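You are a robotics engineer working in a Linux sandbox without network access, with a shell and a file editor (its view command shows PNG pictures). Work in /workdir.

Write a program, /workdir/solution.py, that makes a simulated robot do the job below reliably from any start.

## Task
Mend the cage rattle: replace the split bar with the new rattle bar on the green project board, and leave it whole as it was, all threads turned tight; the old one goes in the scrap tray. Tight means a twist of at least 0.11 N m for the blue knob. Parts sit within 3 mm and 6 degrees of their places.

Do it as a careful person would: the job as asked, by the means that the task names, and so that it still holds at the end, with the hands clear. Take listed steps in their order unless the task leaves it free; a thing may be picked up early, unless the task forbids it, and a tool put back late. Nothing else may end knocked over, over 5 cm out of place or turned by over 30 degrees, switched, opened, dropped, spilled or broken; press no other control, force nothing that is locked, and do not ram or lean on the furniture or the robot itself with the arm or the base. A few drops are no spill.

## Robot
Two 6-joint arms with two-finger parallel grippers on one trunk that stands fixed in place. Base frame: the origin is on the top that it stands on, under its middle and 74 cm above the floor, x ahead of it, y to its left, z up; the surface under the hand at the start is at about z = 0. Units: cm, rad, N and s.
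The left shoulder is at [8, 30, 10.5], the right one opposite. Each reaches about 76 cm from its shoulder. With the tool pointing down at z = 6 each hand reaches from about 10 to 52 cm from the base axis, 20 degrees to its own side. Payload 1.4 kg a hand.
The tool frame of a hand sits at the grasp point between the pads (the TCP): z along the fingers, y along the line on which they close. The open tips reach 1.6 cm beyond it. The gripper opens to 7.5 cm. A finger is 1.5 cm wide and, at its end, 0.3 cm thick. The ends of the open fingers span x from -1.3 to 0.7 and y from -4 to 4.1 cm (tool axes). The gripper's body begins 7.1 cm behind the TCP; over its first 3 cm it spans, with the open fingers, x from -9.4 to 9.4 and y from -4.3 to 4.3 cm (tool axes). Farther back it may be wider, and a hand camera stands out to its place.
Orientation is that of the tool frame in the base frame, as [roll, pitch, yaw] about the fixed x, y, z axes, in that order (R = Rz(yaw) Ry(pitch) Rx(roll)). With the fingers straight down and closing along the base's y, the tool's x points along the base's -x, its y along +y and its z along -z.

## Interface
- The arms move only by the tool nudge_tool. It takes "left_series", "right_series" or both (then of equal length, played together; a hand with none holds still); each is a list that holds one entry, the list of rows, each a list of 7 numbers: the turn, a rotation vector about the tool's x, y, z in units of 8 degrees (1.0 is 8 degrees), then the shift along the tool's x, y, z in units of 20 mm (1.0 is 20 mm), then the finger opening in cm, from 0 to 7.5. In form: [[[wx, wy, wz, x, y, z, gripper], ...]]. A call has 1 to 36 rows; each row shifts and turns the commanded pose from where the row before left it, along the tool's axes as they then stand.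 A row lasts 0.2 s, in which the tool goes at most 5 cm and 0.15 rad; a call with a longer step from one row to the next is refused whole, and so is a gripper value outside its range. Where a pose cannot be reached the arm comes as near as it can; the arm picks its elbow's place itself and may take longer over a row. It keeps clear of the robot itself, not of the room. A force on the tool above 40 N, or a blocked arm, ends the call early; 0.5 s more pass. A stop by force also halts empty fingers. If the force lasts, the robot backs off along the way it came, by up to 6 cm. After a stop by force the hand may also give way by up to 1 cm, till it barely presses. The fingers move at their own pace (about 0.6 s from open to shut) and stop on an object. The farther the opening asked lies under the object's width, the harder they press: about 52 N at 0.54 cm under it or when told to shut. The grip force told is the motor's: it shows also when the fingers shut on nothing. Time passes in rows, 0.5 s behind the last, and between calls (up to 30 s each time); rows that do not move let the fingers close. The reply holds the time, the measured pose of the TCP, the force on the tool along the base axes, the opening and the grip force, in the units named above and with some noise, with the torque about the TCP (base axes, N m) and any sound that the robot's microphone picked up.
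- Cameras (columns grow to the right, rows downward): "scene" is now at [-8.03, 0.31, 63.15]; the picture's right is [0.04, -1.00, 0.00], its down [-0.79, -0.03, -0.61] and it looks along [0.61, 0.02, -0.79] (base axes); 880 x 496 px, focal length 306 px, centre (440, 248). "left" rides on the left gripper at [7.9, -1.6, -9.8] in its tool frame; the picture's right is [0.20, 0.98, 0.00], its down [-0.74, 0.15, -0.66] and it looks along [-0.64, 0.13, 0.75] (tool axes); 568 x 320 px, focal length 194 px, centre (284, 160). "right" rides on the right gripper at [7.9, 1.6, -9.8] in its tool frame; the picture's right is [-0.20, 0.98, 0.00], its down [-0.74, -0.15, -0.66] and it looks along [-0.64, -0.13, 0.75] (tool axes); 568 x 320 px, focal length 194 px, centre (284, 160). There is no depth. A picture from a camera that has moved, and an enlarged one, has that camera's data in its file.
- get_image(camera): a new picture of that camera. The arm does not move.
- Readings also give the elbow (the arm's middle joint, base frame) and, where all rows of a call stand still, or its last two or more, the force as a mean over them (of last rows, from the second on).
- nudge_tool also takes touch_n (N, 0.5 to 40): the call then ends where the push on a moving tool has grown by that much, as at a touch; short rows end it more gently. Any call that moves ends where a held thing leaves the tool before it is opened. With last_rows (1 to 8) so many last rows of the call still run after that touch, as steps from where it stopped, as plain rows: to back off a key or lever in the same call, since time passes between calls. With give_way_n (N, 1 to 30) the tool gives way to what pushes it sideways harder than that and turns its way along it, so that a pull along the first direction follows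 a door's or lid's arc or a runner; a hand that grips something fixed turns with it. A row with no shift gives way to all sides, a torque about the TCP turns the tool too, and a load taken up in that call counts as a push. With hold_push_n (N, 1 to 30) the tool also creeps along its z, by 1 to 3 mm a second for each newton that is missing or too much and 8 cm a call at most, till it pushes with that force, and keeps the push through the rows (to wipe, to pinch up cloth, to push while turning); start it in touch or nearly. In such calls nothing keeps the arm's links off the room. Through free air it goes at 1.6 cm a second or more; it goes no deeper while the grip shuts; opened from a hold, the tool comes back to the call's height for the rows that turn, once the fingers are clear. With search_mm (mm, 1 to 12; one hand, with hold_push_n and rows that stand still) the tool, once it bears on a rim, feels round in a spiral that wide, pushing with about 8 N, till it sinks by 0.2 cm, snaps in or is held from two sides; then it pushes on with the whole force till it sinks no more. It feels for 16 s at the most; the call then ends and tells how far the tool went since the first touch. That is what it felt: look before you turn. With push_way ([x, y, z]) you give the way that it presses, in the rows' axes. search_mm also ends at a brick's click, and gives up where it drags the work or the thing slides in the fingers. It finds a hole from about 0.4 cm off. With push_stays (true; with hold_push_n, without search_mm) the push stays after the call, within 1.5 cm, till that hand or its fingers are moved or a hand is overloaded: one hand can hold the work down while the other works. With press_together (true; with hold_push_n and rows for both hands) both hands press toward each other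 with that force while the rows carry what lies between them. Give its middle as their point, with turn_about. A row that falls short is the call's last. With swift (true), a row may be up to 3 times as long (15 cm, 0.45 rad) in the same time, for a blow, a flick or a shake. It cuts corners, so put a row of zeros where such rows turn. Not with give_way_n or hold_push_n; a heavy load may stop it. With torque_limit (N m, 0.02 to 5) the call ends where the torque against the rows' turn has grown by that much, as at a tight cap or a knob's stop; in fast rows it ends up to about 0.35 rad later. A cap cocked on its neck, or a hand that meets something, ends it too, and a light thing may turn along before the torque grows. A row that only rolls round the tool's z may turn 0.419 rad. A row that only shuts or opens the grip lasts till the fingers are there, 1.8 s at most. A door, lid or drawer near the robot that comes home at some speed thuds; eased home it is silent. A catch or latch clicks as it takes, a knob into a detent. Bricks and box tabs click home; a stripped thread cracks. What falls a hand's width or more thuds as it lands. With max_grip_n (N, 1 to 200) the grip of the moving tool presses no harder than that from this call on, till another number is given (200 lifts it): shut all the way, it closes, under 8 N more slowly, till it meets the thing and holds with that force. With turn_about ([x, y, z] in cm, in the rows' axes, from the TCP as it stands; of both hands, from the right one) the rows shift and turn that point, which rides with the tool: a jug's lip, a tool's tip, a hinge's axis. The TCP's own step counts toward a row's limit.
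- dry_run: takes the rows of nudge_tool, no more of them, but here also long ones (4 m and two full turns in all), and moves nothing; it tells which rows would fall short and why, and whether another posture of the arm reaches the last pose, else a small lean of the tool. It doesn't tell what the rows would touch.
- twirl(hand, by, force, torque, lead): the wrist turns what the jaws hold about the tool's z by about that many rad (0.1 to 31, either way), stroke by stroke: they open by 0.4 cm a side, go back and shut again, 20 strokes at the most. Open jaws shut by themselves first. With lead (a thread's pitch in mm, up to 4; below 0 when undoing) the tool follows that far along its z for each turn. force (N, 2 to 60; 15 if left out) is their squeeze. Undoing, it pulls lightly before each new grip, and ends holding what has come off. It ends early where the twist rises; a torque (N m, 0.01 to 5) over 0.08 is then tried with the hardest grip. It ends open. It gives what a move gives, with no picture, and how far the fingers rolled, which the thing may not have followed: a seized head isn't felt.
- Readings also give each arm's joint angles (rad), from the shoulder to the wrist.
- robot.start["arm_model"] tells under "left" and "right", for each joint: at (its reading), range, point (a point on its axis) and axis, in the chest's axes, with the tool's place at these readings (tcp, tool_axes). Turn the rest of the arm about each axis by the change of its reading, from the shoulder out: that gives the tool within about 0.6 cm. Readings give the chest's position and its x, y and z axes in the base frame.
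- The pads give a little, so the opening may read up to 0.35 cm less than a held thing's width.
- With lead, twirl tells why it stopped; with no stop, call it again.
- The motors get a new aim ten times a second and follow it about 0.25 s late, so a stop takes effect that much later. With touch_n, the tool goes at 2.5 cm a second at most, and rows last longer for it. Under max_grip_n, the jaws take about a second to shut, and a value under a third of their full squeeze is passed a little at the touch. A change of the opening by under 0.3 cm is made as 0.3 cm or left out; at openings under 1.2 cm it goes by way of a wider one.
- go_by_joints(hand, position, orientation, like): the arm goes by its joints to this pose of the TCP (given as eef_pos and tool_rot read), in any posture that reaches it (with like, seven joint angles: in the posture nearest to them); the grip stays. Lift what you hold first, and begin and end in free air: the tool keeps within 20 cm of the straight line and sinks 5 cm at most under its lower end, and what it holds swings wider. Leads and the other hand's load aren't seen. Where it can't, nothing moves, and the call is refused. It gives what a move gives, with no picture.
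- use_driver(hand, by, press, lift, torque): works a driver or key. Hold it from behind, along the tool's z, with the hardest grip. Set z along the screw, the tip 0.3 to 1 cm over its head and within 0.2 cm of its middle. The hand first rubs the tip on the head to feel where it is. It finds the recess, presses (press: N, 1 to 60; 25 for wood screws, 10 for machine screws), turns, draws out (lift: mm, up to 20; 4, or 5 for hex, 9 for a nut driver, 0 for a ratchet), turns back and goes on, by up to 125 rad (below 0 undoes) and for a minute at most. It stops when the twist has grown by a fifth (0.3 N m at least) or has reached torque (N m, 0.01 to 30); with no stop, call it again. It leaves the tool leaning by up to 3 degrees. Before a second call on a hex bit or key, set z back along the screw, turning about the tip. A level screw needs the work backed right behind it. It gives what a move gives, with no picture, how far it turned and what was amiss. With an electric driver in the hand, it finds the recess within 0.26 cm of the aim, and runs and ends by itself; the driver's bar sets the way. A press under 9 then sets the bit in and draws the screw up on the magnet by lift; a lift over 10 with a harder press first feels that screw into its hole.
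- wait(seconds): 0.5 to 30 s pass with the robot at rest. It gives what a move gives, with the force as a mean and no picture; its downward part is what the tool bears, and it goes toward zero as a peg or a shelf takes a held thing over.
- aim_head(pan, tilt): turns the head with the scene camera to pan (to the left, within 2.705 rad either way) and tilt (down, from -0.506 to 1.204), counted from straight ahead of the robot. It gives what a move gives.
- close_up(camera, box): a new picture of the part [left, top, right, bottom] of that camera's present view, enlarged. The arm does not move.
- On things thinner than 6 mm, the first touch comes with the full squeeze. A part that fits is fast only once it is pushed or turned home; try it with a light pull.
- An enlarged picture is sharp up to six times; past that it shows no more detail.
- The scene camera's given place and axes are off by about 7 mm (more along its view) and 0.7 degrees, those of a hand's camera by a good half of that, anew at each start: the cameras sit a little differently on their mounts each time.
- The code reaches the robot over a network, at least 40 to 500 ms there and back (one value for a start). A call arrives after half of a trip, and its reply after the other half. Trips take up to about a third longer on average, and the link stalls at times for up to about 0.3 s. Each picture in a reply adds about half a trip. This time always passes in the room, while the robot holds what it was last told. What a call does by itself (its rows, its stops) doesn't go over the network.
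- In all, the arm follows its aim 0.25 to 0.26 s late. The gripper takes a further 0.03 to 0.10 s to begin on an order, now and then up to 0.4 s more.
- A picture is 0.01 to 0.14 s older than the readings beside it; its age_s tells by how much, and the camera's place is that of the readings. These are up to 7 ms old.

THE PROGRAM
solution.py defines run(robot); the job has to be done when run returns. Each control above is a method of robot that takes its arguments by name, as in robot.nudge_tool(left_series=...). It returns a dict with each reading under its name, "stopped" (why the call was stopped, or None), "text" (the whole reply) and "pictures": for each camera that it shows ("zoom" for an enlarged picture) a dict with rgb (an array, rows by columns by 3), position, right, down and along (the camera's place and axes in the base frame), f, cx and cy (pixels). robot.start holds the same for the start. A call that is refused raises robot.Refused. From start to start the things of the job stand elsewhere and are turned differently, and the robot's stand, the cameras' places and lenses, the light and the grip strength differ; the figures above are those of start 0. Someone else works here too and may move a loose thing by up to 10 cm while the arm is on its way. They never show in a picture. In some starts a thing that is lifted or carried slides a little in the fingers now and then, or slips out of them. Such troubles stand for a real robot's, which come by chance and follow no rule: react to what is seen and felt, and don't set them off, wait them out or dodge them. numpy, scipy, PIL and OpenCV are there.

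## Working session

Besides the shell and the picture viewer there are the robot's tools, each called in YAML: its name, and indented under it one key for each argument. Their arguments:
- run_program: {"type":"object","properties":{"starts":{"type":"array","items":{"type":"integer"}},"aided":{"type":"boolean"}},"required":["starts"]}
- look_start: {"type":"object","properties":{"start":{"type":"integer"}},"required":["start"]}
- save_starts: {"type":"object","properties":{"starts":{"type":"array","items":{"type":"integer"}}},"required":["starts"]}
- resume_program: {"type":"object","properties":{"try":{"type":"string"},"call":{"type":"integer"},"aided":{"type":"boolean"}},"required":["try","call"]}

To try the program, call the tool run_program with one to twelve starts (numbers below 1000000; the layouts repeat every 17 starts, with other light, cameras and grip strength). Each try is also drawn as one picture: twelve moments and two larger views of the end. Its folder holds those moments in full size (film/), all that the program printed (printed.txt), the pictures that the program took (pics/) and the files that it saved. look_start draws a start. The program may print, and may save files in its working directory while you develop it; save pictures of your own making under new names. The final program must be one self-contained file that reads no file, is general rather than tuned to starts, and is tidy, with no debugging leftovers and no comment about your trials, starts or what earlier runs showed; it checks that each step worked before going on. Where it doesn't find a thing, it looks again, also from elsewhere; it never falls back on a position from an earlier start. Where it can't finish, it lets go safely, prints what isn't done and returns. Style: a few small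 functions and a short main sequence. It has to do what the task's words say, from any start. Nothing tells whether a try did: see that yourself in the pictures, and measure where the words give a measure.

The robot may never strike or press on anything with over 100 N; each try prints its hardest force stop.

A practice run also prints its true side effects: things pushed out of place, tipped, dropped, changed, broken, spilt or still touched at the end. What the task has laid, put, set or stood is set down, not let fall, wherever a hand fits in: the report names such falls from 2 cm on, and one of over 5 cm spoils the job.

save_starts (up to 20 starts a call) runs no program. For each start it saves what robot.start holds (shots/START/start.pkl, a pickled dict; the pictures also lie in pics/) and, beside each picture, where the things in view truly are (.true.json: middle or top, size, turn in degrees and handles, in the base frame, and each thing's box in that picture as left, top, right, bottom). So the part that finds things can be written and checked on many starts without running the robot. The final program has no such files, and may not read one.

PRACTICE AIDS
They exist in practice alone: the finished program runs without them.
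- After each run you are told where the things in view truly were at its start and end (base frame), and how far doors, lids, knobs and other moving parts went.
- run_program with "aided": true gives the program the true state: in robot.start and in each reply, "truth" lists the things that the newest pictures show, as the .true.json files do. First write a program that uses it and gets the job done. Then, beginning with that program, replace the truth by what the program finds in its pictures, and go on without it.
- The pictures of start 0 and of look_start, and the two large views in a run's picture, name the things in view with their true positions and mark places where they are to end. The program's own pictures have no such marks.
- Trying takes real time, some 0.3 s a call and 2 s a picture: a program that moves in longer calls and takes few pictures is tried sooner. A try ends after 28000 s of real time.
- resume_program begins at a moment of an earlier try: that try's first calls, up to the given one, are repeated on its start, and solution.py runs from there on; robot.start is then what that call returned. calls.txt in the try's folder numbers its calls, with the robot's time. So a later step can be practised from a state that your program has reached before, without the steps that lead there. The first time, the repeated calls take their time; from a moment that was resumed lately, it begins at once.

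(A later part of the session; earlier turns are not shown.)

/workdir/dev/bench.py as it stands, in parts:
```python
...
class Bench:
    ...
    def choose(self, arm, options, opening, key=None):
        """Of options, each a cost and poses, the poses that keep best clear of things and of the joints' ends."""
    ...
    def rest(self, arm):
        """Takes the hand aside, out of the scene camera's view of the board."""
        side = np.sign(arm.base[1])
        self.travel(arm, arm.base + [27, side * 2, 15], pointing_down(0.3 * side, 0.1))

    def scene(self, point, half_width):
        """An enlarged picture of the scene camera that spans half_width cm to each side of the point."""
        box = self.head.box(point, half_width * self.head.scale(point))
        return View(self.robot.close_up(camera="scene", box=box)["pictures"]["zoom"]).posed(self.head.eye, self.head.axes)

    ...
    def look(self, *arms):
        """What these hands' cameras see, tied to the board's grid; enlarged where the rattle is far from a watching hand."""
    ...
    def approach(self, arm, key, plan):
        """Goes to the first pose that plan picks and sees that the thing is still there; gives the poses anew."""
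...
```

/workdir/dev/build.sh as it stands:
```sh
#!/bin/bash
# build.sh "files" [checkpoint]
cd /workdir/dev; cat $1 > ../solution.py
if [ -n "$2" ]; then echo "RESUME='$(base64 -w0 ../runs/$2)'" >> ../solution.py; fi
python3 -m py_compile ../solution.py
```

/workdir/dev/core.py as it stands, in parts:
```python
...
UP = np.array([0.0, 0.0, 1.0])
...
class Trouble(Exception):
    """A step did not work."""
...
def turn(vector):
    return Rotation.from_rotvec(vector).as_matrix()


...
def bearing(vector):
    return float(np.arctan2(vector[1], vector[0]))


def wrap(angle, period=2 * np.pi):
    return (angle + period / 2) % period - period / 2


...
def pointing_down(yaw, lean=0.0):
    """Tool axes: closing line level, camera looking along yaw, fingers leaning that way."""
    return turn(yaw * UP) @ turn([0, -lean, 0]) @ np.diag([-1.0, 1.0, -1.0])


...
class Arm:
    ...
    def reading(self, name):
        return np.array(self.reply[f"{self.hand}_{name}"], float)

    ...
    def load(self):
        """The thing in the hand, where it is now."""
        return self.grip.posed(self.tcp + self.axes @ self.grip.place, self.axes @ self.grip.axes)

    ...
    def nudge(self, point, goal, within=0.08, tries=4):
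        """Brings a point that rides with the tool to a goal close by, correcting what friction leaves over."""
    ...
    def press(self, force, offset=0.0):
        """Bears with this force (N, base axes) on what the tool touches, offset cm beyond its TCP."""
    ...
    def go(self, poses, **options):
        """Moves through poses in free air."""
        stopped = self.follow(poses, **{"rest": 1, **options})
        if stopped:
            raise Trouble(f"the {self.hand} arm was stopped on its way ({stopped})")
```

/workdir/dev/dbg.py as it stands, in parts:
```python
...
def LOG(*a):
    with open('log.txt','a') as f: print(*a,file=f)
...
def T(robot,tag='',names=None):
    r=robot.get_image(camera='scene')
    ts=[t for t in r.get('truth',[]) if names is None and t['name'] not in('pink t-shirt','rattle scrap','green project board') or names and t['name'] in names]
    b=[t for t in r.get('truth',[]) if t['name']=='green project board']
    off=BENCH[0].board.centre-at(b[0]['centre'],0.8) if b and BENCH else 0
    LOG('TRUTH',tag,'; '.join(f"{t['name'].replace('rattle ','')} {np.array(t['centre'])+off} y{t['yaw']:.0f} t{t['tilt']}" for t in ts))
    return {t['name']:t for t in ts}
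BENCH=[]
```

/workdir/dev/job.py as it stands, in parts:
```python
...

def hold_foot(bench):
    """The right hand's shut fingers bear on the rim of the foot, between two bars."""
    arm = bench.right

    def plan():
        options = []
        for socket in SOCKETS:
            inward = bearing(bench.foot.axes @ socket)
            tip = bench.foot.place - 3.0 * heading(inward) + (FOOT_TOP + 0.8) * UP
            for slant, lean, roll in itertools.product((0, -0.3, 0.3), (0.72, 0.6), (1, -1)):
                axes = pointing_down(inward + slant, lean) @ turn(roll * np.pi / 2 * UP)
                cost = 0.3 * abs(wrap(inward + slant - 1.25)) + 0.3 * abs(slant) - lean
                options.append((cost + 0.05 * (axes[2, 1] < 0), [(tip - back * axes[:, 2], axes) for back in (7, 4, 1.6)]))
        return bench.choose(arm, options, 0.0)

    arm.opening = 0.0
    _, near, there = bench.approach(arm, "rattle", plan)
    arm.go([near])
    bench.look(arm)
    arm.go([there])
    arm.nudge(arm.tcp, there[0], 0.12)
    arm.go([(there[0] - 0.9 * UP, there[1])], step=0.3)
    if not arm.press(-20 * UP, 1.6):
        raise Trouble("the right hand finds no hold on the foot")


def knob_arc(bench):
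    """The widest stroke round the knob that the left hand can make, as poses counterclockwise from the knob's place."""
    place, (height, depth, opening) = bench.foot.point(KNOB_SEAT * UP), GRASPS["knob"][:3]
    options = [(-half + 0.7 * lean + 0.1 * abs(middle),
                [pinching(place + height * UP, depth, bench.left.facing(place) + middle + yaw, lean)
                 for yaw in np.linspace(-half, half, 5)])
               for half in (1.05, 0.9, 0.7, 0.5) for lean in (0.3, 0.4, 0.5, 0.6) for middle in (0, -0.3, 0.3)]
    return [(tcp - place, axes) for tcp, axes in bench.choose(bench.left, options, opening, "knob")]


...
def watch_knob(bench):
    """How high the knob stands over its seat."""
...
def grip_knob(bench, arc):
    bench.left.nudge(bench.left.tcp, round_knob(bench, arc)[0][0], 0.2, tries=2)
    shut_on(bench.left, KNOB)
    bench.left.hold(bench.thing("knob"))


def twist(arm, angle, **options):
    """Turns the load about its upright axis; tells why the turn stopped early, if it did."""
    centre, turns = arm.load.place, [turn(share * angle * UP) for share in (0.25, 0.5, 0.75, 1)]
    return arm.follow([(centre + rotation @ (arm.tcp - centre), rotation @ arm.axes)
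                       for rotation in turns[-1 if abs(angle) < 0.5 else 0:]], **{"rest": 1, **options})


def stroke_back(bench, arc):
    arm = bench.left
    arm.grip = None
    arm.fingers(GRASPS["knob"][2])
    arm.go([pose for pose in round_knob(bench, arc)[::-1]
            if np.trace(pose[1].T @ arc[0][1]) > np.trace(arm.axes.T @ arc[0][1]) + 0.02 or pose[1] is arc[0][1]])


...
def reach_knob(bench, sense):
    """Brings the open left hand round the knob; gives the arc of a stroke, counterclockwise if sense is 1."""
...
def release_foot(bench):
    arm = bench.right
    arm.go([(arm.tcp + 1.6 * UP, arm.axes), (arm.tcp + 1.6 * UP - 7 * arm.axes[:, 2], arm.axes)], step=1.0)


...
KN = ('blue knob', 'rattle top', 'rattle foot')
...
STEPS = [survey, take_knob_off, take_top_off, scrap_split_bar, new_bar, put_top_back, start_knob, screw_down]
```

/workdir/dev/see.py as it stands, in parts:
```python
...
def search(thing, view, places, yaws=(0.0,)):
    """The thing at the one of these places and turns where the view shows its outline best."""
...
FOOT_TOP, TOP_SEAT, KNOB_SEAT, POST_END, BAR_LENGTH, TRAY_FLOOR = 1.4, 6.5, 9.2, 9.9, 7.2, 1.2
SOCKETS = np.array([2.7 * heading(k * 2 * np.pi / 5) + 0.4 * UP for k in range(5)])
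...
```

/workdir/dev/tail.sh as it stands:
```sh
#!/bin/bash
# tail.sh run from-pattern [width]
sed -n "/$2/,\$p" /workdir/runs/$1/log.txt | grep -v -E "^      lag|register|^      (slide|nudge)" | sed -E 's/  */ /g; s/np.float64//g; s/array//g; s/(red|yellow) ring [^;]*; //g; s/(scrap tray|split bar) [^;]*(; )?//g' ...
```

```bash
cd /workdir; grep CHECKPOINT runs/038_start2/log.txt; python3 - <<'EOF'
s=open('dev/job.py').read()
i=s.index('def hold_foot(');j=s.index('def knob_arc(')
s=s[:i]+'''HOLD = [2.5, 0.85, 28]


def hold_foot(bench):
    """The right hand's shut fingers bear on the foot, between two bars."""
    arm = bench.right

    def plan():
        options = []
        for socket in SOCKETS:
            inward = bearing(bench.foot.axes @ socket)
            for slant, aside, roll in itertools.product((0, -0.3, 0.3), (0, -0.2, 0.2), (1, -1)):
                tip = bench.foot.place + turn(inward * UP) @ [-HOLD[0], aside, FOOT_TOP + 0.8]
                axes = pointing_down(inward + slant, HOLD[1]) @ turn(roll * np.pi / 2 * UP)
                cost = 0.3 * abs(wrap(inward + slant - 1.25)) + 0.3 * abs(slant)
                options.append((cost + 0.05 * (axes[2, 1] < 0), [(tip - back * axes[:, 2], axes) for back in (7, 4, 1.6)]))
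        return bench.choose(arm, options, 0.0)

    arm.opening = 0.0
    _, near, there = bench.approach(arm, "rattle", plan)
    arm.go([near])
    bench.look(arm)
    arm.go([there], step=1.0)
    arm.nudge(arm.tcp, there[0], 0.12)
    arm.go([(there[0] - 0.9 * UP, there[1])], step=0.3)
    if not arm.press(-HOLD[2] * UP, 1.6):
        raise Trouble("the right hand finds no hold on the foot")


'''+s[j:]
open('dev/job.py','w').write(s)
EOF
cat > dev/t21.py <<'EOF'

def snug(arm,limit,n=7):
    centre,tcp,axes=arm.load.place,arm.tcp,arm.axes
    for k in range(1,n+1):
        R=turn(-0.1*k*UP)
        arm.go([(centre+R@(tcp-centre),R@axes)],rest=3)
        T(BENCH[0].robot,'turn',KN)
        if arm.reading('moment')[2]>limit: return True
def expt(bench):
    arm=bench.left
    bench.rest(arm); release_foot(bench); hold_foot(bench); T(bench.robot,'held')
    bench.scene(bench.foot.place+4*UP,14)
    arc=reach_knob(bench,-1)
    for n in range(9):
        LOG('RISE',watch_knob(bench))
        grip_knob(bench,arc)
        if n==0: twist(arm,-1.7); done=False
        else: done=snug(arm,0.36)
        stroke_back(bench,arc)
        T(bench.robot,'back')
        if done or abs(bench.foot.yaw-np.radians(150))>0.2: break
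STEPS.append(expt)
EOF
dev/build.sh "core.py see.py bench.py dbg.py job.py t21.py" 038_start2/ck_screw_down.pkl
```

```text
CHECKPOINT start_knob 429
CHECKPOINT screw_down 544
```

resume_program:
  try: "038_start2"
  call: 544
  aided: true

```text
start 2: the program ran to its end; ended at 955 s after 91 calls; force stops 0; side effects: rattle foot is still touched; picture: runs/039_start2/film.png
truly, at the start (base frame, cm): red rattle ring middle [38.5, 2.0, 3.0], turned 90.0 degrees; rattle bar middle [39.3, 4.6, 4.8], turned 90.0 degrees; rattle bar middle [36.3, 3.6, 4.8], turned 90.0 degrees; rattle bar middle [36.3, 0.4, 4.8], turned 90.0 degrees; rattle bar middle [38.5, 15.0, 4.4], turned 90.0 degrees; rattle top middle [38.5, 2.0, 8.7], turned 90.0 degrees; blue knob middle [38.5, 2.0, 11.1], turned 90.0 degrees; rattle scrap top [38.5, -12.5, 1.2], turned 90.0 degrees; scrap tray middle [38.5, -12.5, 1.9], turned 90.0 degrees; pink t-shirt middle [23.9, 50.7, 3.2], its own corners (two of the hem, then the upper outer ends) [[34.1, 53.4, 0.2], [25.2, 54.9, 0.1], [16.6, 57.9, 0.3], [27.7, 41.4, 0.1]], the middle of its top edge [14.3, 47.3, 0.9], 23% lying open; rattle foot middle [38.5, 2.0, 5.7], turned 90.0 degrees; green project board middle [38.5, 2.0, 1.2], turned 90.0 degrees
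truly, at the end (base frame, cm): red rattle ring middle [39.2, 2.5, 2.8], turned 92.0 degrees; yellow rattle ring middle [39.2, 2.5, 4.3], turned 92.0 degrees; rattle bar middle [40.1, 5.0, 4.7], turned 92.0 degrees; rattle bar middle [37.1, 4.0, 4.7], turned 91.0 degrees; rattle bar middle [37.2, 0.8, 4.7], turned 91.0 degrees; rattle bar middle [40.2, -0.1, 4.7], turned 91.0 degrees; rattle top middle [39.3, 2.4, 8.6], turned 91.0 degrees; blue knob middle [39.3, 2.4, 11.0], turned 147.0 degrees; split bar middle [38.5, -12.5, 1.6], turned 120.0 degrees; rattle scrap top [38.8, -12.3, 1.1], turned 90.0 degrees; rattle foot middle [39.3, 2.4, 5.6], turned 92.0 degrees; green project board middle [38.8, 2.2, 1.1], turned 90.0 degrees; scrap tray middle [38.8, -12.3, 1.8], turned 90.0 degrees
```

```bash
cd /workdir; cat > dev/tight.py <<'EOF'
import re,sys
L=open(f'/workdir/runs/{sys.argv[1]}/log.txt').read().split('\n')
last=''
for l in L:
    l=re.sub(r' +',' ',l)
    if l.startswith('l t'): last=re.sub(r' z \[[^]]*\]| w 2.*| w 4.*','',l)
    if l.startswith('RISE'): print(l)
    if l.startswith(('TRUTH turn','TRUTH back')):
        g=lambda n:re.search(n+r' \[([^]]*)\] y(-?\d+) t(\d+)',l)
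        k,t,f=g('knob'),g('top'),g('foot')
        if k and t and f: print(l[6:10],last[4:],'| knob',(int(k[2])-int(f[2]))%360,'top',int(t[2])-int(f[2]),'foot',f[1][:11],f[2],'t',f[3])
EOF
dev/tail.sh 039_start2 "choose right" 200 | sed -n '1,/choose left/p' | cut -c1-330; python3 dev/tight.py 039_start2
```

```text
choose right None (0.46, 0.78, (0.15)) [(([34.15, -4.42, 7.62]), -30, (0.85)), (([35.26, -2.46, 5.64]), -30, (0.85)), (([36.15, -0.89, 4.06]), -30, (0.85))]
travel right [35.06 -6.11 10.1 ] [34.15 -4.42 7.62] 7.6
r t 854.1 p [34.07 -4.43 7.61] yaw -29 z [0.37 0.65] F [3.2 0.5 0. ] M [-0.05 0. 0. ] w 0.0 0.1 
 refresh rattle [37.27 2.6 0.8 ] d [-0.01 0.01 0. ] yaw 149.5 tilt 0.0 share 0.83
r t 856.1 p [35.3 -2.5 5.75] yaw -30 z [0.37 0.65] F [-3.4 -1.2 1.7] M [-0.01 0.03 0.07] w 0.0 0.2 
r t 858.1 p [36.24 -0.81 4.21] yaw -30 z [0.37 0.65] F [-2.1 -1.5 0.5] M [-0.05 0.04 0.01] w 0.0 0.1 
r t 859.4 p [36.3 -0.73 4.21] yaw -29 z [0.37 0.65] F [1. 0. 1.3] M [-0.01 0.04 0.03] w 0.0 0.1 
r t 860.7 p [36.2 -0.79 4.1 ] yaw -29 z [0.37 0.65] F [ 0.2 -0.3 1.4] M [-0.07 -0.03 0.01] w 0.0 0.1 
r t 862.6 p [36.18 -0.84 3.31] yaw -29 z [0.37 0.66] F [-0.6 0.9 2.1] M [-0.04 0. -0.01] w 0.0 0.1 
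r t 864.7 p [35.99 -0.96 2.84] yaw -30 z [0.37 0.65] F [ 1.4 -0.2 10.8] M [ 0.1 -0.11 0.06] w 0.0 0.2 
r t 866.8 p [35.83 -1.28 2.37] yaw -31 z [0.37 0.64] F [ 1.6 2.1 19. ] M [ 0.23 -0.19 0.04] w 0.0 0.0 
r t 868.6 p [35.82 -1.48 1.84] yaw -32 z [0.36 0.62] F [-0.7 1.5 24.8] M [ 0.37 -0.3 0.08] w 0.0 0.0 
r t 870.1 p [35.78 -1.52 1.73] yaw -32 z [0.36 0.62] F [ 3.4 3.4 29. ] M [ 0.28 -0.28 0.01] w 0.0 0.0 
TRUTH held bar [37.84 5.23 4.7 ] y96 t0; bar [34.94 3.93 4.7 ] y96 t0; bar [35.24 0.83 4.7 ] y96 t0; bar [38.34 0.13 4.7 ] y95 t0; bar [39.94 2.93 4.7 ] y108 t0; top [37.24 2.53 8.6 ] y96 t0; blue kno
choose left knob (0.6, 0.22, -0.84) [(([37.33, 2.88, 11.96]), -101, (0.3)), (([37.18, 2.87, 11.96]), -71, (0.3)), (([37.06, 2.79, 11.96]), -41, (0.3)), (([37. , 2.66, 11.96]), -11, (0.3)), (([37.01, 2
RISE 0.04959901463070082
back 889.5 p [36.79 2.64 11.92] yaw 19 F [-4.5 4.3 -1.9] M [-0.05 -0.01 -0.02] | knob 165 top 0 foot 37.24 2.53  96 t 0
RISE 0.03487850734078357
turn 896.4 p [36.88 2.6 12.02] yaw 14 F [ 3. -2.8 4.8] M [-0.15 -0.18 0.04] | knob 164 top 0 foot 37.24 2.53  96 t 0
turn 898.3 p [36.87 2.65 12.02] yaw 8 F [ 2.5 -3. 5. ] M [-0.13 -0.14 0.08] | knob 158 top 0 foot 37.34 2.53  96 t 0
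turn 900.3 p [36.9 2.78 12.03] yaw 2 F [ 2.3 -2.8 4.8] M [ 0.03 -0.1 0.04] | knob 152 top 0 foot 37.34 2.53  96 t 0
turn 902.3 p [36.85 2.75 12.07] yaw -4 F [ 2.6 -1.9 3.2] M [-0.12 -0.09 0.08] | knob 146 top 0 foot 37.34 2.53  96 t 0
turn 904.2 p [36.85 2.86 12. ] yaw -9 F [-3.2 2.8 -0.3] M [-0.02 -0.03 0.06] | knob 141 top 0 foot 37.34 2.53  96 t 0
turn 906.2 p [36.89 2.89 12.03] yaw -15 F [-3.7 2. 0.1] M [-0.06 -0.07 0.08] | knob 135 top -1 foot 37.34 2.53  96 t 0
turn 908.2 p [36.8 2.87 12.05] yaw -21 F [ 2.6 -2.7 4.5] M [-0.03 0.1 0.09] | knob 130 top -1 foot 37.34 2.53  96 t 0
back 912.0 p [37.08 2.37 12.14] yaw 19 F [-3.2 3.1 -1.9] M [-0.04 -0.03 -0.04] | knob 130 top -1 foot 37.34 2.53  96 t 0
RISE 0.02258515310901643
turn 916.6 p [36.95 2.5 12.18] yaw 13 F [ 2.2 -1.7 4.1] M [-0.08 -0.04 0.06] | knob 122 top -1 foot 37.34 2.53  96 t 0
turn 918.6 p [36.95 2.6 12.16] yaw 7 F [ 3. -3. 4.7] M [-0.06 0.09 0.11] | knob 116 top -1 foot 37.34 2.53  96 t 0
turn 920.6 p [37. 2.67 12.21] yaw 2 F [ 2.4 -3.3 3.8] M [-0.03 -0.06 0.12] | knob 110 top -2 foot 37.34 2.53  96 t 0
turn 922.5 p [36.92 2.58 12.2 ] yaw -4 F [0.7 0. 0.8] M [-0.05 0.02 0.14] | knob 106 top -1 foot 37.34 2.53  95 t 0
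turn 924.5 p [37. 2.73 12.2 ] yaw -10 F [ 2.3 -2. 2.8] M [-0.05 -0.01 0.17] | knob 100 top -1 foot 37.34 2.53  95 t 0
turn 926.5 p [36.95 2.7 12.17] yaw -15 F [ 2.4 -1.2 6.5] M [-0.06 0.06 0.19] | knob 94 top -1 foot 37.34 2.53  95 t 0
turn 928.5 p [37.01 2.76 12.19] yaw -21 F [ 2.9 -1.9 4.8] M [-0.08 0.05 0.22] | knob 89 top -2 foot 37.44 2.53  95 t 0
back 932.3 p [36.89 2.5 12. ] yaw 19 F [-3.7 3.8 -1.7] M [-0.03 -0.02 -0.04] | knob 91 top 0 foot 37.44 2.53  94 t 0
RISE 0.008795646786921907
turn 937.9 p [37.02 2.52 11.97] yaw 14 F [ 2.4 -2.2 5.1] M [-0.12 -0.09 0.15] | knob 86 top 0 foot 37.44 2.53  94 t 0
turn 940.1 p [37.05 2.59 11.97] yaw 7 F [-4.5 2.6 0.1] M [-0.03 -0.03 0.14] | knob 79 top -1 foot 37.44 2.53  94 t 0
turn 942.1 p [37.04 2.66 11.97] yaw 2 F [ 3. -3. 6.] M [-0.07 -0.03 0.23] | knob 73 top -1 foot 37.44 2.53  94 t 0
turn 944.1 p [36.98 2.64 12.02] yaw -4 F [ 3.3 -1.6 4.4] M [-0.11 -0.04 0.3 ] | knob 68 top -1 foot 37.44 2.53  94 t 0
turn 946.0 p [37.01 2.73 12. ] yaw -10 F [ 2.9 -3.4 5.9] M [ 0.01 -0.02 0.34] | knob 63 top -1 foot 37.44 2.53  93 t 0
turn 948.0 p [37.05 2.75 12.05] yaw -15 F [ 2. -1.8 2.8] M [-0.06 0. 0.35] | knob 58 top -1 foot 37.54 2.43  92 t 0
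turn 950.0 p [37.06 2.76 12. ] yaw -21 F [-4.2 3.4 -0.5] M [0.02 0.02 0.42] | knob 53 top -1 foot 37.54 2.43  92 t 0
back 953.9 p [37.15 2.35 11.95] yaw 19 F [-3.5 3.9 -2.1] M [-0.06 0.02 -0.07] | knob 55 top -1 foot 37.54 2.43  92 t 0
```

```bash
cd /workdir/dev; wc -l *.py *.sh; cat build.sh; cat core.py
```

```text
   184 bench.py
   446 core.py
    51 dbg.py
    15 e1.py
    43 e10.py
    23 e11.py
    17 e12.py
    18 e13.py
    21 e14.py
    36 e15.py
    27 e16.py
    17 e17.py
    10 e18.py
    15 e19.py
    18 e2.py
    23 e20.py
    13 e3.py
    33 e4.py
    10 e5.py
    13 e6.py
    28 e7.py
    23 e8.py
    20 e9.py
    21 ex.py
    63 grid0.py
   482 job.py
    31 kin.py
    59 lib0.py
     8 mont.py
    36 off.py
    17 off2.py
   169 see.py
    13 t1.py
    19 t10.py
     6 t11.py
    20 t12.py
    18 t13.py
    44 t14.py
    16 t15.py
    23 t16.py
    14 t17.py
    16 t18.py
    17 t19.py
    46 t2.py
    48 t20.py
    22 t21.py
    37 t22.py
    19 t3.py
    20 t4.py
    12 t5.py
    16 t6.py
    13 t7.py
     8 t8.py
    11 t9.py
    11 tight.py
     5 build.sh
     3 show.sh
     3 tail.sh
  2470 total
#!/bin/bash
# build.sh "files" [checkpoint]
cd /workdir/dev; cat $1 > ../solution.py
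if [ -n "$2" ]; then echo "RESUME='$(base64 -w0 ../runs/$2)'" >> ../solution.py; fi
python3 -m py_compile ../solution.py
import copy
import itertools

import cv2
import numpy as np
from scipy.ndimage import gaussian_filter1d, map_coordinates
from scipy.optimize import least_squares
from scipy.spatial.transform import Rotation

UP = np.array([0.0, 0.0, 1.0])

# Sizes of the things in cm; heights count from the table.
BOARD_Z = 0.8
BOARD_HALF = np.array([13.0, 22.0])
GRID_STEP, GRID_COUNT = np.array([4.915, 4.957]), np.array([2, 4])
PLAY = np.array([0.001, 0.003, 0.0, 0.002, 0.008, 0.009, 0.009])
STIFFNESS = np.array([300.0, 300.0, 300.0, 300.0, 11.0, 11.0, 11.0])
FINGERTIP = np.array([0.65, 3.985, 1.56])


class Trouble(Exception):
    """A step did not work."""


# ---------------------------------------------------------------- geometry

def turn(vector):
    return Rotation.from_rotvec(vector).as_matrix()


def turn_of(matrix):
    return Rotation.from_matrix(matrix).as_rotvec()


def heading(angle):
    return np.array([np.cos(angle), np.sin(angle), 0.0])


def bearing(vector):
    return float(np.arctan2(vector[1], vector[0]))


def wrap(angle, period=2 * np.pi):
    return (angle + period / 2) % period - period / 2


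def unit(vector):
    return vector / np.linalg.norm(vector, axis=-1, keepdims=True)


def at(point, z):
    return np.array([point[0], point[1], z], float)


def flat(vector):
    return float(np.hypot(vector[0], vector[1]))


def pointing_down(yaw, lean=0.0):
    """Tool axes: closing line level, camera looking along yaw, fingers leaning that way."""
    return turn(yaw * UP) @ turn([0, -lean, 0]) @ np.diag([-1.0, 1.0, -1.0])


class View:
    """A picture and the pose of the camera that took it."""

    def __init__(self, picture):
        self.rgb, self.f, self.tones = picture["rgb"], picture["f"], {}
        self.middle = np.array([picture["cx"], picture["cy"]], float)
        self.eye = np.array(picture["position"], float)
        u, _, v = np.linalg.svd(np.array([picture["right"], picture["down"], picture["along"]]).T)
        self.axes = u @ v

    def posed(self, eye, axes):
        other = copy.copy(self)
        other.eye, other.axes = eye, axes
        return other

    def moved(self, change, pivot):
        rotation = turn(change[3:])
        return self.posed(pivot + rotation @ (self.eye - pivot) + change[:3], rotation @ self.axes)

    def pixels(self, points):
        local = (np.asarray(points, float) - self.eye) @ self.axes
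        return self.middle + self.f * local[..., :2] / np.maximum(local[..., 2:], 1e-3)

    def scale(self, point):
        """Pixels to the cm at that point."""
        return self.f / max((point - self.eye) @ self.axes[:, 2], 5.0)

    def rays(self, pixels):
        xy = (np.asarray(pixels, float) - self.middle) / self.f
        return xy @ self.axes[:, :2].T + self.axes[:, 2]

    def ground(self, pixels, z):
        rays = self.rays(pixels)
        return self.eye + rays * ((z - self.eye[2]) / np.minimum(rays[..., 2:], -1e-3))

    def box(self, point, half_width):
        height, width = self.rgb.shape[:2]
        half = np.array([1.0, height / width]) * min(half_width, width / 2)
        centre = np.clip(self.pixels(point), half, [width, height] - half)
        return [int(round(x)) for x in (*(centre - half), *(centre + half))]


# ---------------------------------------------------------------- the board's grid

def greenness(rgb):
    """How much greener than red each spot is; zero where it is not green at all."""
    red, green, blue = np.moveaxis(cv2.medianBlur(rgb, 7).astype(np.float32) + 2, -1, 0)
    return np.log(green / red) * (green > 1.06 * np.maximum(red, blue)) * (green > 24)


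def board_points(view):
    """Points of the table's plane that show the board's deep green rather than the table's pale one."""
    green = greenness(view.rgb)[::3, ::3]
    points = view.ground(np.moveaxis(np.indices(green.shape)[::-1], 0, -1) * 3.0 + 0.5, BOARD_Z)
    green = np.uint8(400 * np.minimum(green, 0.6)) * (np.linalg.norm(points, axis=-1) < 75)
    level = cv2.threshold(np.r_[green[green > 0], np.uint8(40)], 0, 1, cv2.THRESH_OTSU)[0]
    deep = cv2.morphologyEx(np.uint8(green > level), cv2.MORPH_OPEN, np.ones((2, 2), np.uint8))
    _, labels = cv2.connectedComponents(deep)
    return points[labels == np.argmax(np.bincount(labels.ravel(), minlength=2)[1:]) + 1]


def grid_marks(view):
    """Points on the thin pale lines of the board, with the lines' normals."""
    background = cv2.medianBlur(view.rgb, 9)
    inside = cv2.erode(np.uint8(greenness(background) > 0.25), np.ones((7, 7), np.uint8)) > 0
    grey = cv2.GaussianBlur(view.rgb.mean(2).astype(np.float32), (0, 0), 1.0)
    gx, gy = cv2.Sobel(grey, -1, 1, 0) / 8, cv2.Sobel(grey, -1, 0, 1) / 8
    xx, xy, yy = (cv2.Sobel(grey, -1, i, 2 - i) / 4 for i in (2, 1, 0))
    bend = (xx + yy) / 2 - np.hypot((xx - yy) / 2, xy)
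    angle = 0.5 * np.arctan2(2 * xy, xx - yy) + np.pi / 2
    normal = np.dstack([np.cos(angle), np.sin(angle)])
    offset = -(gx * normal[..., 0] + gy * normal[..., 1]) / np.minimum(bend, -1e-3)
    found = inside & (bend < -1.3) & (np.abs(offset) < 0.55) & (grey > background.mean(2) + 3)
    marks = np.argwhere(found)[:, ::-1] + 0.5 + offset[found, None] * normal[found]
    steep = view.rays(marks)[:, 2] < -0.2
    return marks[steep], normal[found][steep]


class Board:
    """The project board. Its printed grid ties all cameras to one frame."""

    def __init__(self, centre, yaw):
        self.centre, self.axes = at(centre, BOARD_Z), turn(yaw * UP)

    @classmethod
    def seen_in(cls, view):
        """The board as its outline shows it, or None if no whole board is in the picture."""
        points = board_points(view)[:, :2].astype(np.float32)
        if len(points) < 100:
            return None
        centre, size, degrees = cv2.minAreaRect(points)
        if np.abs(np.sort(size) - 2 * BOARD_HALF).max() > 3:
            return None
        return cls(centre, wrap(np.radians(degrees + 90 * (size[0] > size[1])), np.pi))

    def local(self, points):
        return ((points - self.centre) @ self.axes)[..., :2]

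    def world(self, xy):
        return self.centre + np.asarray(xy, float) @ self.axes[:, :2].T

    def holds(self, points, margin=0.0):
        return (np.abs(self.local(points)) < BOARD_HALF - margin).all(-1)

    def misses(self, view, marks, normals):
        """How many pixels each mark lies off the nearest grid line of its direction."""
        here, along, across = (self.local(view.ground(marks + step, BOARD_Z))
                               for step in (0, normals[:, ::-1] * [1, -1], normals))
        row, axis = np.arange(len(marks)), np.argmin(np.abs(along - here), axis=1)
        value = here[row, axis]
        line = np.clip(np.round(value / GRID_STEP[axis]), -GRID_COUNT[axis], GRID_COUNT[axis]) * GRID_STEP[axis]
        miss = (value - line) / np.maximum(np.abs(across - here)[row, axis], 1e-3)
        return np.where(np.abs(here[row, 1 - axis]) > BOARD_HALF[1 - axis] - 0.4, 30.0, miss)

    def register(self, view, pivot, wide=False):
        """The view with its camera moved so that the grid fits, or None."""
        marks, normals = grid_marks(view)
        if len(marks) < 200:
            return None
        scale = np.array([1, 1, 1, 0.05, 0.05, 0.05])
        few = slice(None, None, max(1, len(marks) // 400))
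        green = view.pixels(board_points(view))

        def settle(shift):
            change = prior = np.r_[shift, 0, 0, 0.0]
            for width in (8.0, 3.0, 1.0):
                change = least_squares(
                    lambda x: np.r_[self.misses(view.moved(x, pivot), marks[few], normals[few]), (x - prior) / scale],
                    change, loss="cauchy", f_scale=width, x_scale=scale, max_nfev=10).x
            return change

        def merit(change):
            moved = view.moved(change, pivot)
            spill = np.sum(~self.holds(moved.ground(green, BOARD_Z), -0.7)) / max(len(green), 1)
            return np.mean(np.abs(self.misses(moved, marks, normals)) < 1) - min(3 * spill, 0.3 + spill / 10)

        steps = (-1.7, 0.0, 1.7) if wide else (0.0,)
        change = max((settle([x, y, 0]) for x in steps for y in steps), key=merit)
        cells = [change + np.r_[self.axes[:, :2] @ (GRID_STEP * [x, y]), 0, 0, 0] for x in (-1, 0, 1) for y in (-1, 0, 1)]
        change = max(cells, key=lambda x: merit(x) - 0.01 * np.linalg.norm(x[:3]))
        change = least_squares(lambda x: self.misses(view.moved(x, pivot), marks, normals),
                               change, loss="cauchy", f_scale=0.4, x_scale=scale).x
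        LOG('  register', change[:3], np.degrees(change[3:]), len(marks), round(merit(change), 2))
        if merit(change) > 0.55 and np.linalg.norm(change[3:]) < 0.25:
            return view.moved(change, pivot)
        return None if wide else self.register(view, pivot, wide=True)


# ---------------------------------------------------------------- the arms

def fingertip_pixel(view, guess):
    """The end of the dark finger that comes up from the bottom of the picture near guess."""
    height, width = view.rgb.shape[:2]
    left, top = np.maximum(guess - [80, 90], 0).astype(int)
    right, bottom = np.minimum(guess + [80, 90], [width, height]).astype(int)
    light = cv2.GaussianBlur(view.rgb.max(2).astype(np.float32), (0, 0), 0.7)[top:bottom, left:right]
    dark = light < 0.5 * (np.percentile(light, 3) + np.percentile(light, 70))
    _, labels = cv2.connectedComponents(dark.astype(np.uint8))
    rows, columns = np.nonzero(labels == np.argmax(np.bincount(labels[-1], minlength=2)[1:]) + 1)
    if len(rows) < 200 or not 4 < rows.min() < len(light) - 8:
        return None
    column = columns[rows < rows.min() + 5].mean()
    profile = light[rows.min() - 4:rows.min() + 6, int(round(column))]
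    row = rows.min() - 4 + np.sum((profile - profile[-1]) / max(profile[0] - profile[-1], 1.0))
    return np.array([left + column + 0.5, top + row])


class Arm:
    """One arm. Poses are true ones: the readings, set right by what its camera last saw of the grid."""

    def __init__(self, robot, hand):
        self.robot, self.hand, self.reply = robot, hand, robot.start
        self.model = robot.start["arm_model"][hand]
        self.chest = np.array(robot.start["chest position"])
        self.base = at(self.chest + self.model["point"][0], 0.0)
        self.opening = 7.5
        self.shift, self.twist, self.mount = np.zeros(3), np.eye(3), np.zeros(3)
        self.lag, self.located, self.grip = np.zeros(7), False, None

    def reading(self, name):
        return np.array(self.reply[f"{self.hand}_{name}"], float)

    @property
    def read_axes(self):
        return Rotation.from_euler("xyz", self.reading("tool_rot")).as_matrix()

    @property
    def tcp(self):
        return self.reading("eef_pos") + self.shift

    @property
    def axes(self):
        return self.twist @ self.read_axes

    @property
    def width(self):
        return float(self.reading("grip_width"))

    @property
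    def load(self):
        """The thing in the hand, where it is now."""
        return self.grip.posed(self.tcp + self.axes @ self.grip.place, self.axes @ self.grip.axes)

    def hold(self, thing):
        self.grip = thing.posed((thing.place - self.tcp) @ self.axes, self.axes.T @ thing.axes)

    def facing(self, point):
        return bearing(point - self.base)

    def forward(self, angles):
        """Tool position, axes and Jacobian at these joint angles."""
        rotation, offset, joints = np.eye(3), self.chest.copy(), []
        for angle, zero, point, axis in zip(angles, *(self.model[key] for key in ("at", "point", "axis"))):
            joints.append((rotation @ point + offset, rotation @ axis))
            step = cv2.Rodrigues(np.array(axis) * (angle - zero))[0]
            rotation, offset = rotation @ step, offset + rotation @ (point - step @ point)
        tcp = rotation @ self.model["tcp"] + offset
        points, axes = np.array(joints).transpose(1, 0, 2)
        return tcp, rotation @ np.array(self.model["tool_axes"]).T, np.hstack([np.cross(axes, tcp - points), axes]).T

    def solve(self, tcp, axes, angles=None):
        """Joint angles for a pose, whatever their ranges; None if the arm is too short."""
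        tcp, axes = tcp - self.shift, self.twist.T @ axes
        if angles is None:
            angles, aim = np.array(self.model["at"]), self.facing(tcp)
            angles[0] += aim * self.model["axis"][0][2]
            angles[6] += wrap(bearing(axes[:, 1]) - np.pi / 2 - aim) * np.sign(self.model["axis"][6][2])
        for _ in range(30):
            here, facing, jacobian = self.forward(angles)
            error = np.r_[tcp - here, 20 * turn_of(axes @ facing.T)]
            if np.abs(error).max() < 0.003:
                return angles
            step = np.linalg.pinv(jacobian) @ (error / [1, 1, 1, 20, 20, 20])
            angles = angles + step * min(1.0, 0.4 / np.abs(step).max())
        return None

    def slack(self, tcp, axes):
        """How far (rad) the nearest joint stays from its end in this pose; below zero if out of reach."""
        angles = self.solve(tcp, axes)
        if angles is None:
            return -1.0
        low, high = np.array(self.model["range"]).T
        return float(np.minimum(angles - low, high - angles)[high > low].min())

    def eased(self, tcp, axes):
        """The pose, leaning outward as far as it takes to spare the wrist."""
        hinge = np.cross(heading(self.facing(tcp)), UP)
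        leaning = (turn(lean * hinge) @ axes for lean in np.arange(0, 0.9, 0.08))
        return tcp, next((other for other in leaning if self.slack(tcp, other) > 0.06), axes)

    @property
    def angles(self):
        return self.solve(self.tcp, self.axes, self.reading("joint angles"))

    def aim(self, aims, step=2.5, swing=0.13, rest=0, **options):
        """Leads the motors' aim through these joint angles, the first of which is the present aim."""
        rows = []
        for first, second in zip(aims, aims[1:]):
            (p, a), (q, b) = self.forward(first)[:2], self.forward(second)[:2]
            way, spin = a.T @ (q - p), turn_of(a.T @ b)
            count = int(np.ceil(max(1, np.linalg.norm(way) / step, np.linalg.norm(spin) / swing)))
            rows += [[*(spin / count / np.radians(8)), *(turn(-spin * k / count) @ way / count / 2), self.opening]
                     for k in range(count)]
        stopped = self.play(rows + [[0] * 6 + [self.opening]] * rest, **options)
        self.lag = np.zeros(7) if stopped else aims[-1] - self.angles
        return stopped

    def follow(self, poses, step=2.5, swing=0.12, **options):
        """Moves through poses, aiming each joint ahead by its play; tells why it stopped early, if it did."""
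        here, facing, path = self.tcp, self.axes, [self.angles]
        for tcp, axes in poses:
            way, spin = tcp - here, turn_of(facing.T @ axes)
            count = int(np.ceil(max(1, np.linalg.norm(way) / step, np.linalg.norm(spin) / swing)))
            for share in np.arange(1, count + 1) / count:
                path.append(self.solve(here + share * way, facing @ turn(share * spin), path[-1]))
                if path[-1] is None:
                    raise Trouble(f"the {self.hand} arm cannot reach that far")
            here, facing = tcp, axes
        aims, lag, anchor = [path[0] + self.lag], np.clip(self.lag, -PLAY, PLAY), path[0]
        for angles in path[1:]:
            moving = np.abs(angles - anchor) > 0.002
            lag, anchor = np.where(moving, PLAY * np.sign(angles - anchor), lag), np.where(moving, angles, anchor)
            aims += [path[0] + lag, angles + lag] if len(aims) == 1 else [angles + lag]
        stopped = self.aim(aims, step + 0.8, swing + 0.025, **options)
        LOG('      lag', 1000 * self.lag, 'miss', self.tcp - here)
        self.lag = np.clip(self.lag, -PLAY, PLAY)
        return stopped

    def nudge(self, point, goal, within=0.08, tries=4):
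        """Brings a point that rides with the tool to a goal close by, correcting what friction leaves over."""
        local, axes = (point - self.tcp) @ self.axes, self.axes
        for _ in range(tries):
            miss = goal - self.tcp - self.axes @ local
            LOG('      nudge', miss)
            if np.linalg.norm(miss * [1, 1, 0.5]) < within:
                break
            self.go([(goal - 0.15 * miss - axes @ local, axes)], step=0.5)

    def slide(self, goal, stride=0.3, force=7.0):
        """Takes the load straight up or down to goal in short steps; False if something holds it back."""
        axes, sense = self.axes, np.sign(goal[2] - self.load.place[2])
        for _ in range(40):
            miss = goal - self.load.place
            LOG('      slide', miss)
            if miss[2] * sense < 0.08:
                return True
            way = np.r_[0.7 * miss[:2], np.clip(miss[2], -stride, stride)]
            self.go([(self.load.place + way - axes @ self.grip.place, axes)], step=0.6)
            if -sense * self.reading("contact_force")[2] > force:
                break
        return False

    def press(self, force, offset=0.0):
        """Bears with this force (N, base axes) on what the tool touches, offset cm beyond its TCP."""
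        for _ in range(6):
            missing = force + self.reading("contact_force")
            if missing @ unit(force) < 2:
                return True
            missing *= min(1.0, 10 / np.linalg.norm(missing))
            torques = self.forward(self.angles)[2].T @ np.r_[missing, np.cross(offset * self.axes[:, 2], missing)] / 100
            now = self.angles + self.lag
            if self.aim([now, now + torques / STIFFNESS], swing=0.05, rest=3):
                break
        return False

    def play(self, rows, **options):
        for first in range(0, len(rows), 36):
            series = [[[float(x) for x in row] for row in rows[first:first + 36]]]
            self.reply = self.robot.nudge_tool(**{f"{self.hand}_series": series}, **options)
            TRACE(self, options)
            if self.reply["stopped"]:
                return self.reply["stopped"]
            if "out of reach" in self.reply["text"]:
                return "out of reach"
        return None

    def fingers(self, opening, **options):
        self.opening = opening
        self.play([[0] * 6 + [opening]], **options)

    def as_read(self, picture):
        """The view of a hand picture with the camera's place on the gripper and the arm's error put right."""
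        view = View(picture)
        eye = self.tcp + self.twist @ (view.eye - self.reading("eef_pos")) + self.axes @ self.mount
        return view.posed(eye, self.twist @ view.axes)

    def picture(self):
        return self.as_read(self.robot.get_image(camera=self.hand)["pictures"][self.hand])

    def close_up(self, view, point, half_width):
        box = view.box(point, half_width)
        return self.as_read(self.robot.close_up(camera=self.hand, box=box)["pictures"]["zoom"])

    def find_fingers(self):
        """Measures from the open fingertips where the camera truly sits on the gripper."""
        tips = self.tcp + (FINGERTIP * [[1, -1, 1], [1, 1, 1]]) @ self.axes.T
        view = self.close_up(self.picture(), tips.mean(0), 100)
        seen = [fingertip_pixel(view, guess) for guess in view.pixels(tips)]
        if any(pixel is None for pixel in seen):
            return False
        fit = least_squares(lambda x: (view.pixels(tips - self.axes @ x) - seen).ravel(), np.zeros(3))
        LOG('mount', self.hand, fit.x, fit.fun)
        if np.abs(fit.fun).max() > 4 or np.linalg.norm(fit.x) > 3:
            return False
        self.mount = self.mount + fit.x
        return True

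    def locate(self, board):
        """Takes a picture and learns from the grid in it where the hand truly is."""
        view = self.picture()
        true = board.register(view, self.tcp, wide=not self.located)
        if true is None:
            return None
        correction = true.axes @ view.axes.T
        self.shift = self.shift + true.eye + correction @ (self.tcp - view.eye) - self.tcp
        self.twist, self.located = turn(turn_of(correction @ self.twist)), True
        return true

    def go(self, poses, **options):
        """Moves through poses in free air."""
        stopped = self.follow(poses, **{"rest": 1, **options})
        if stopped:
            raise Trouble(f"the {self.hand} arm was stopped on its way ({stopped})")
```

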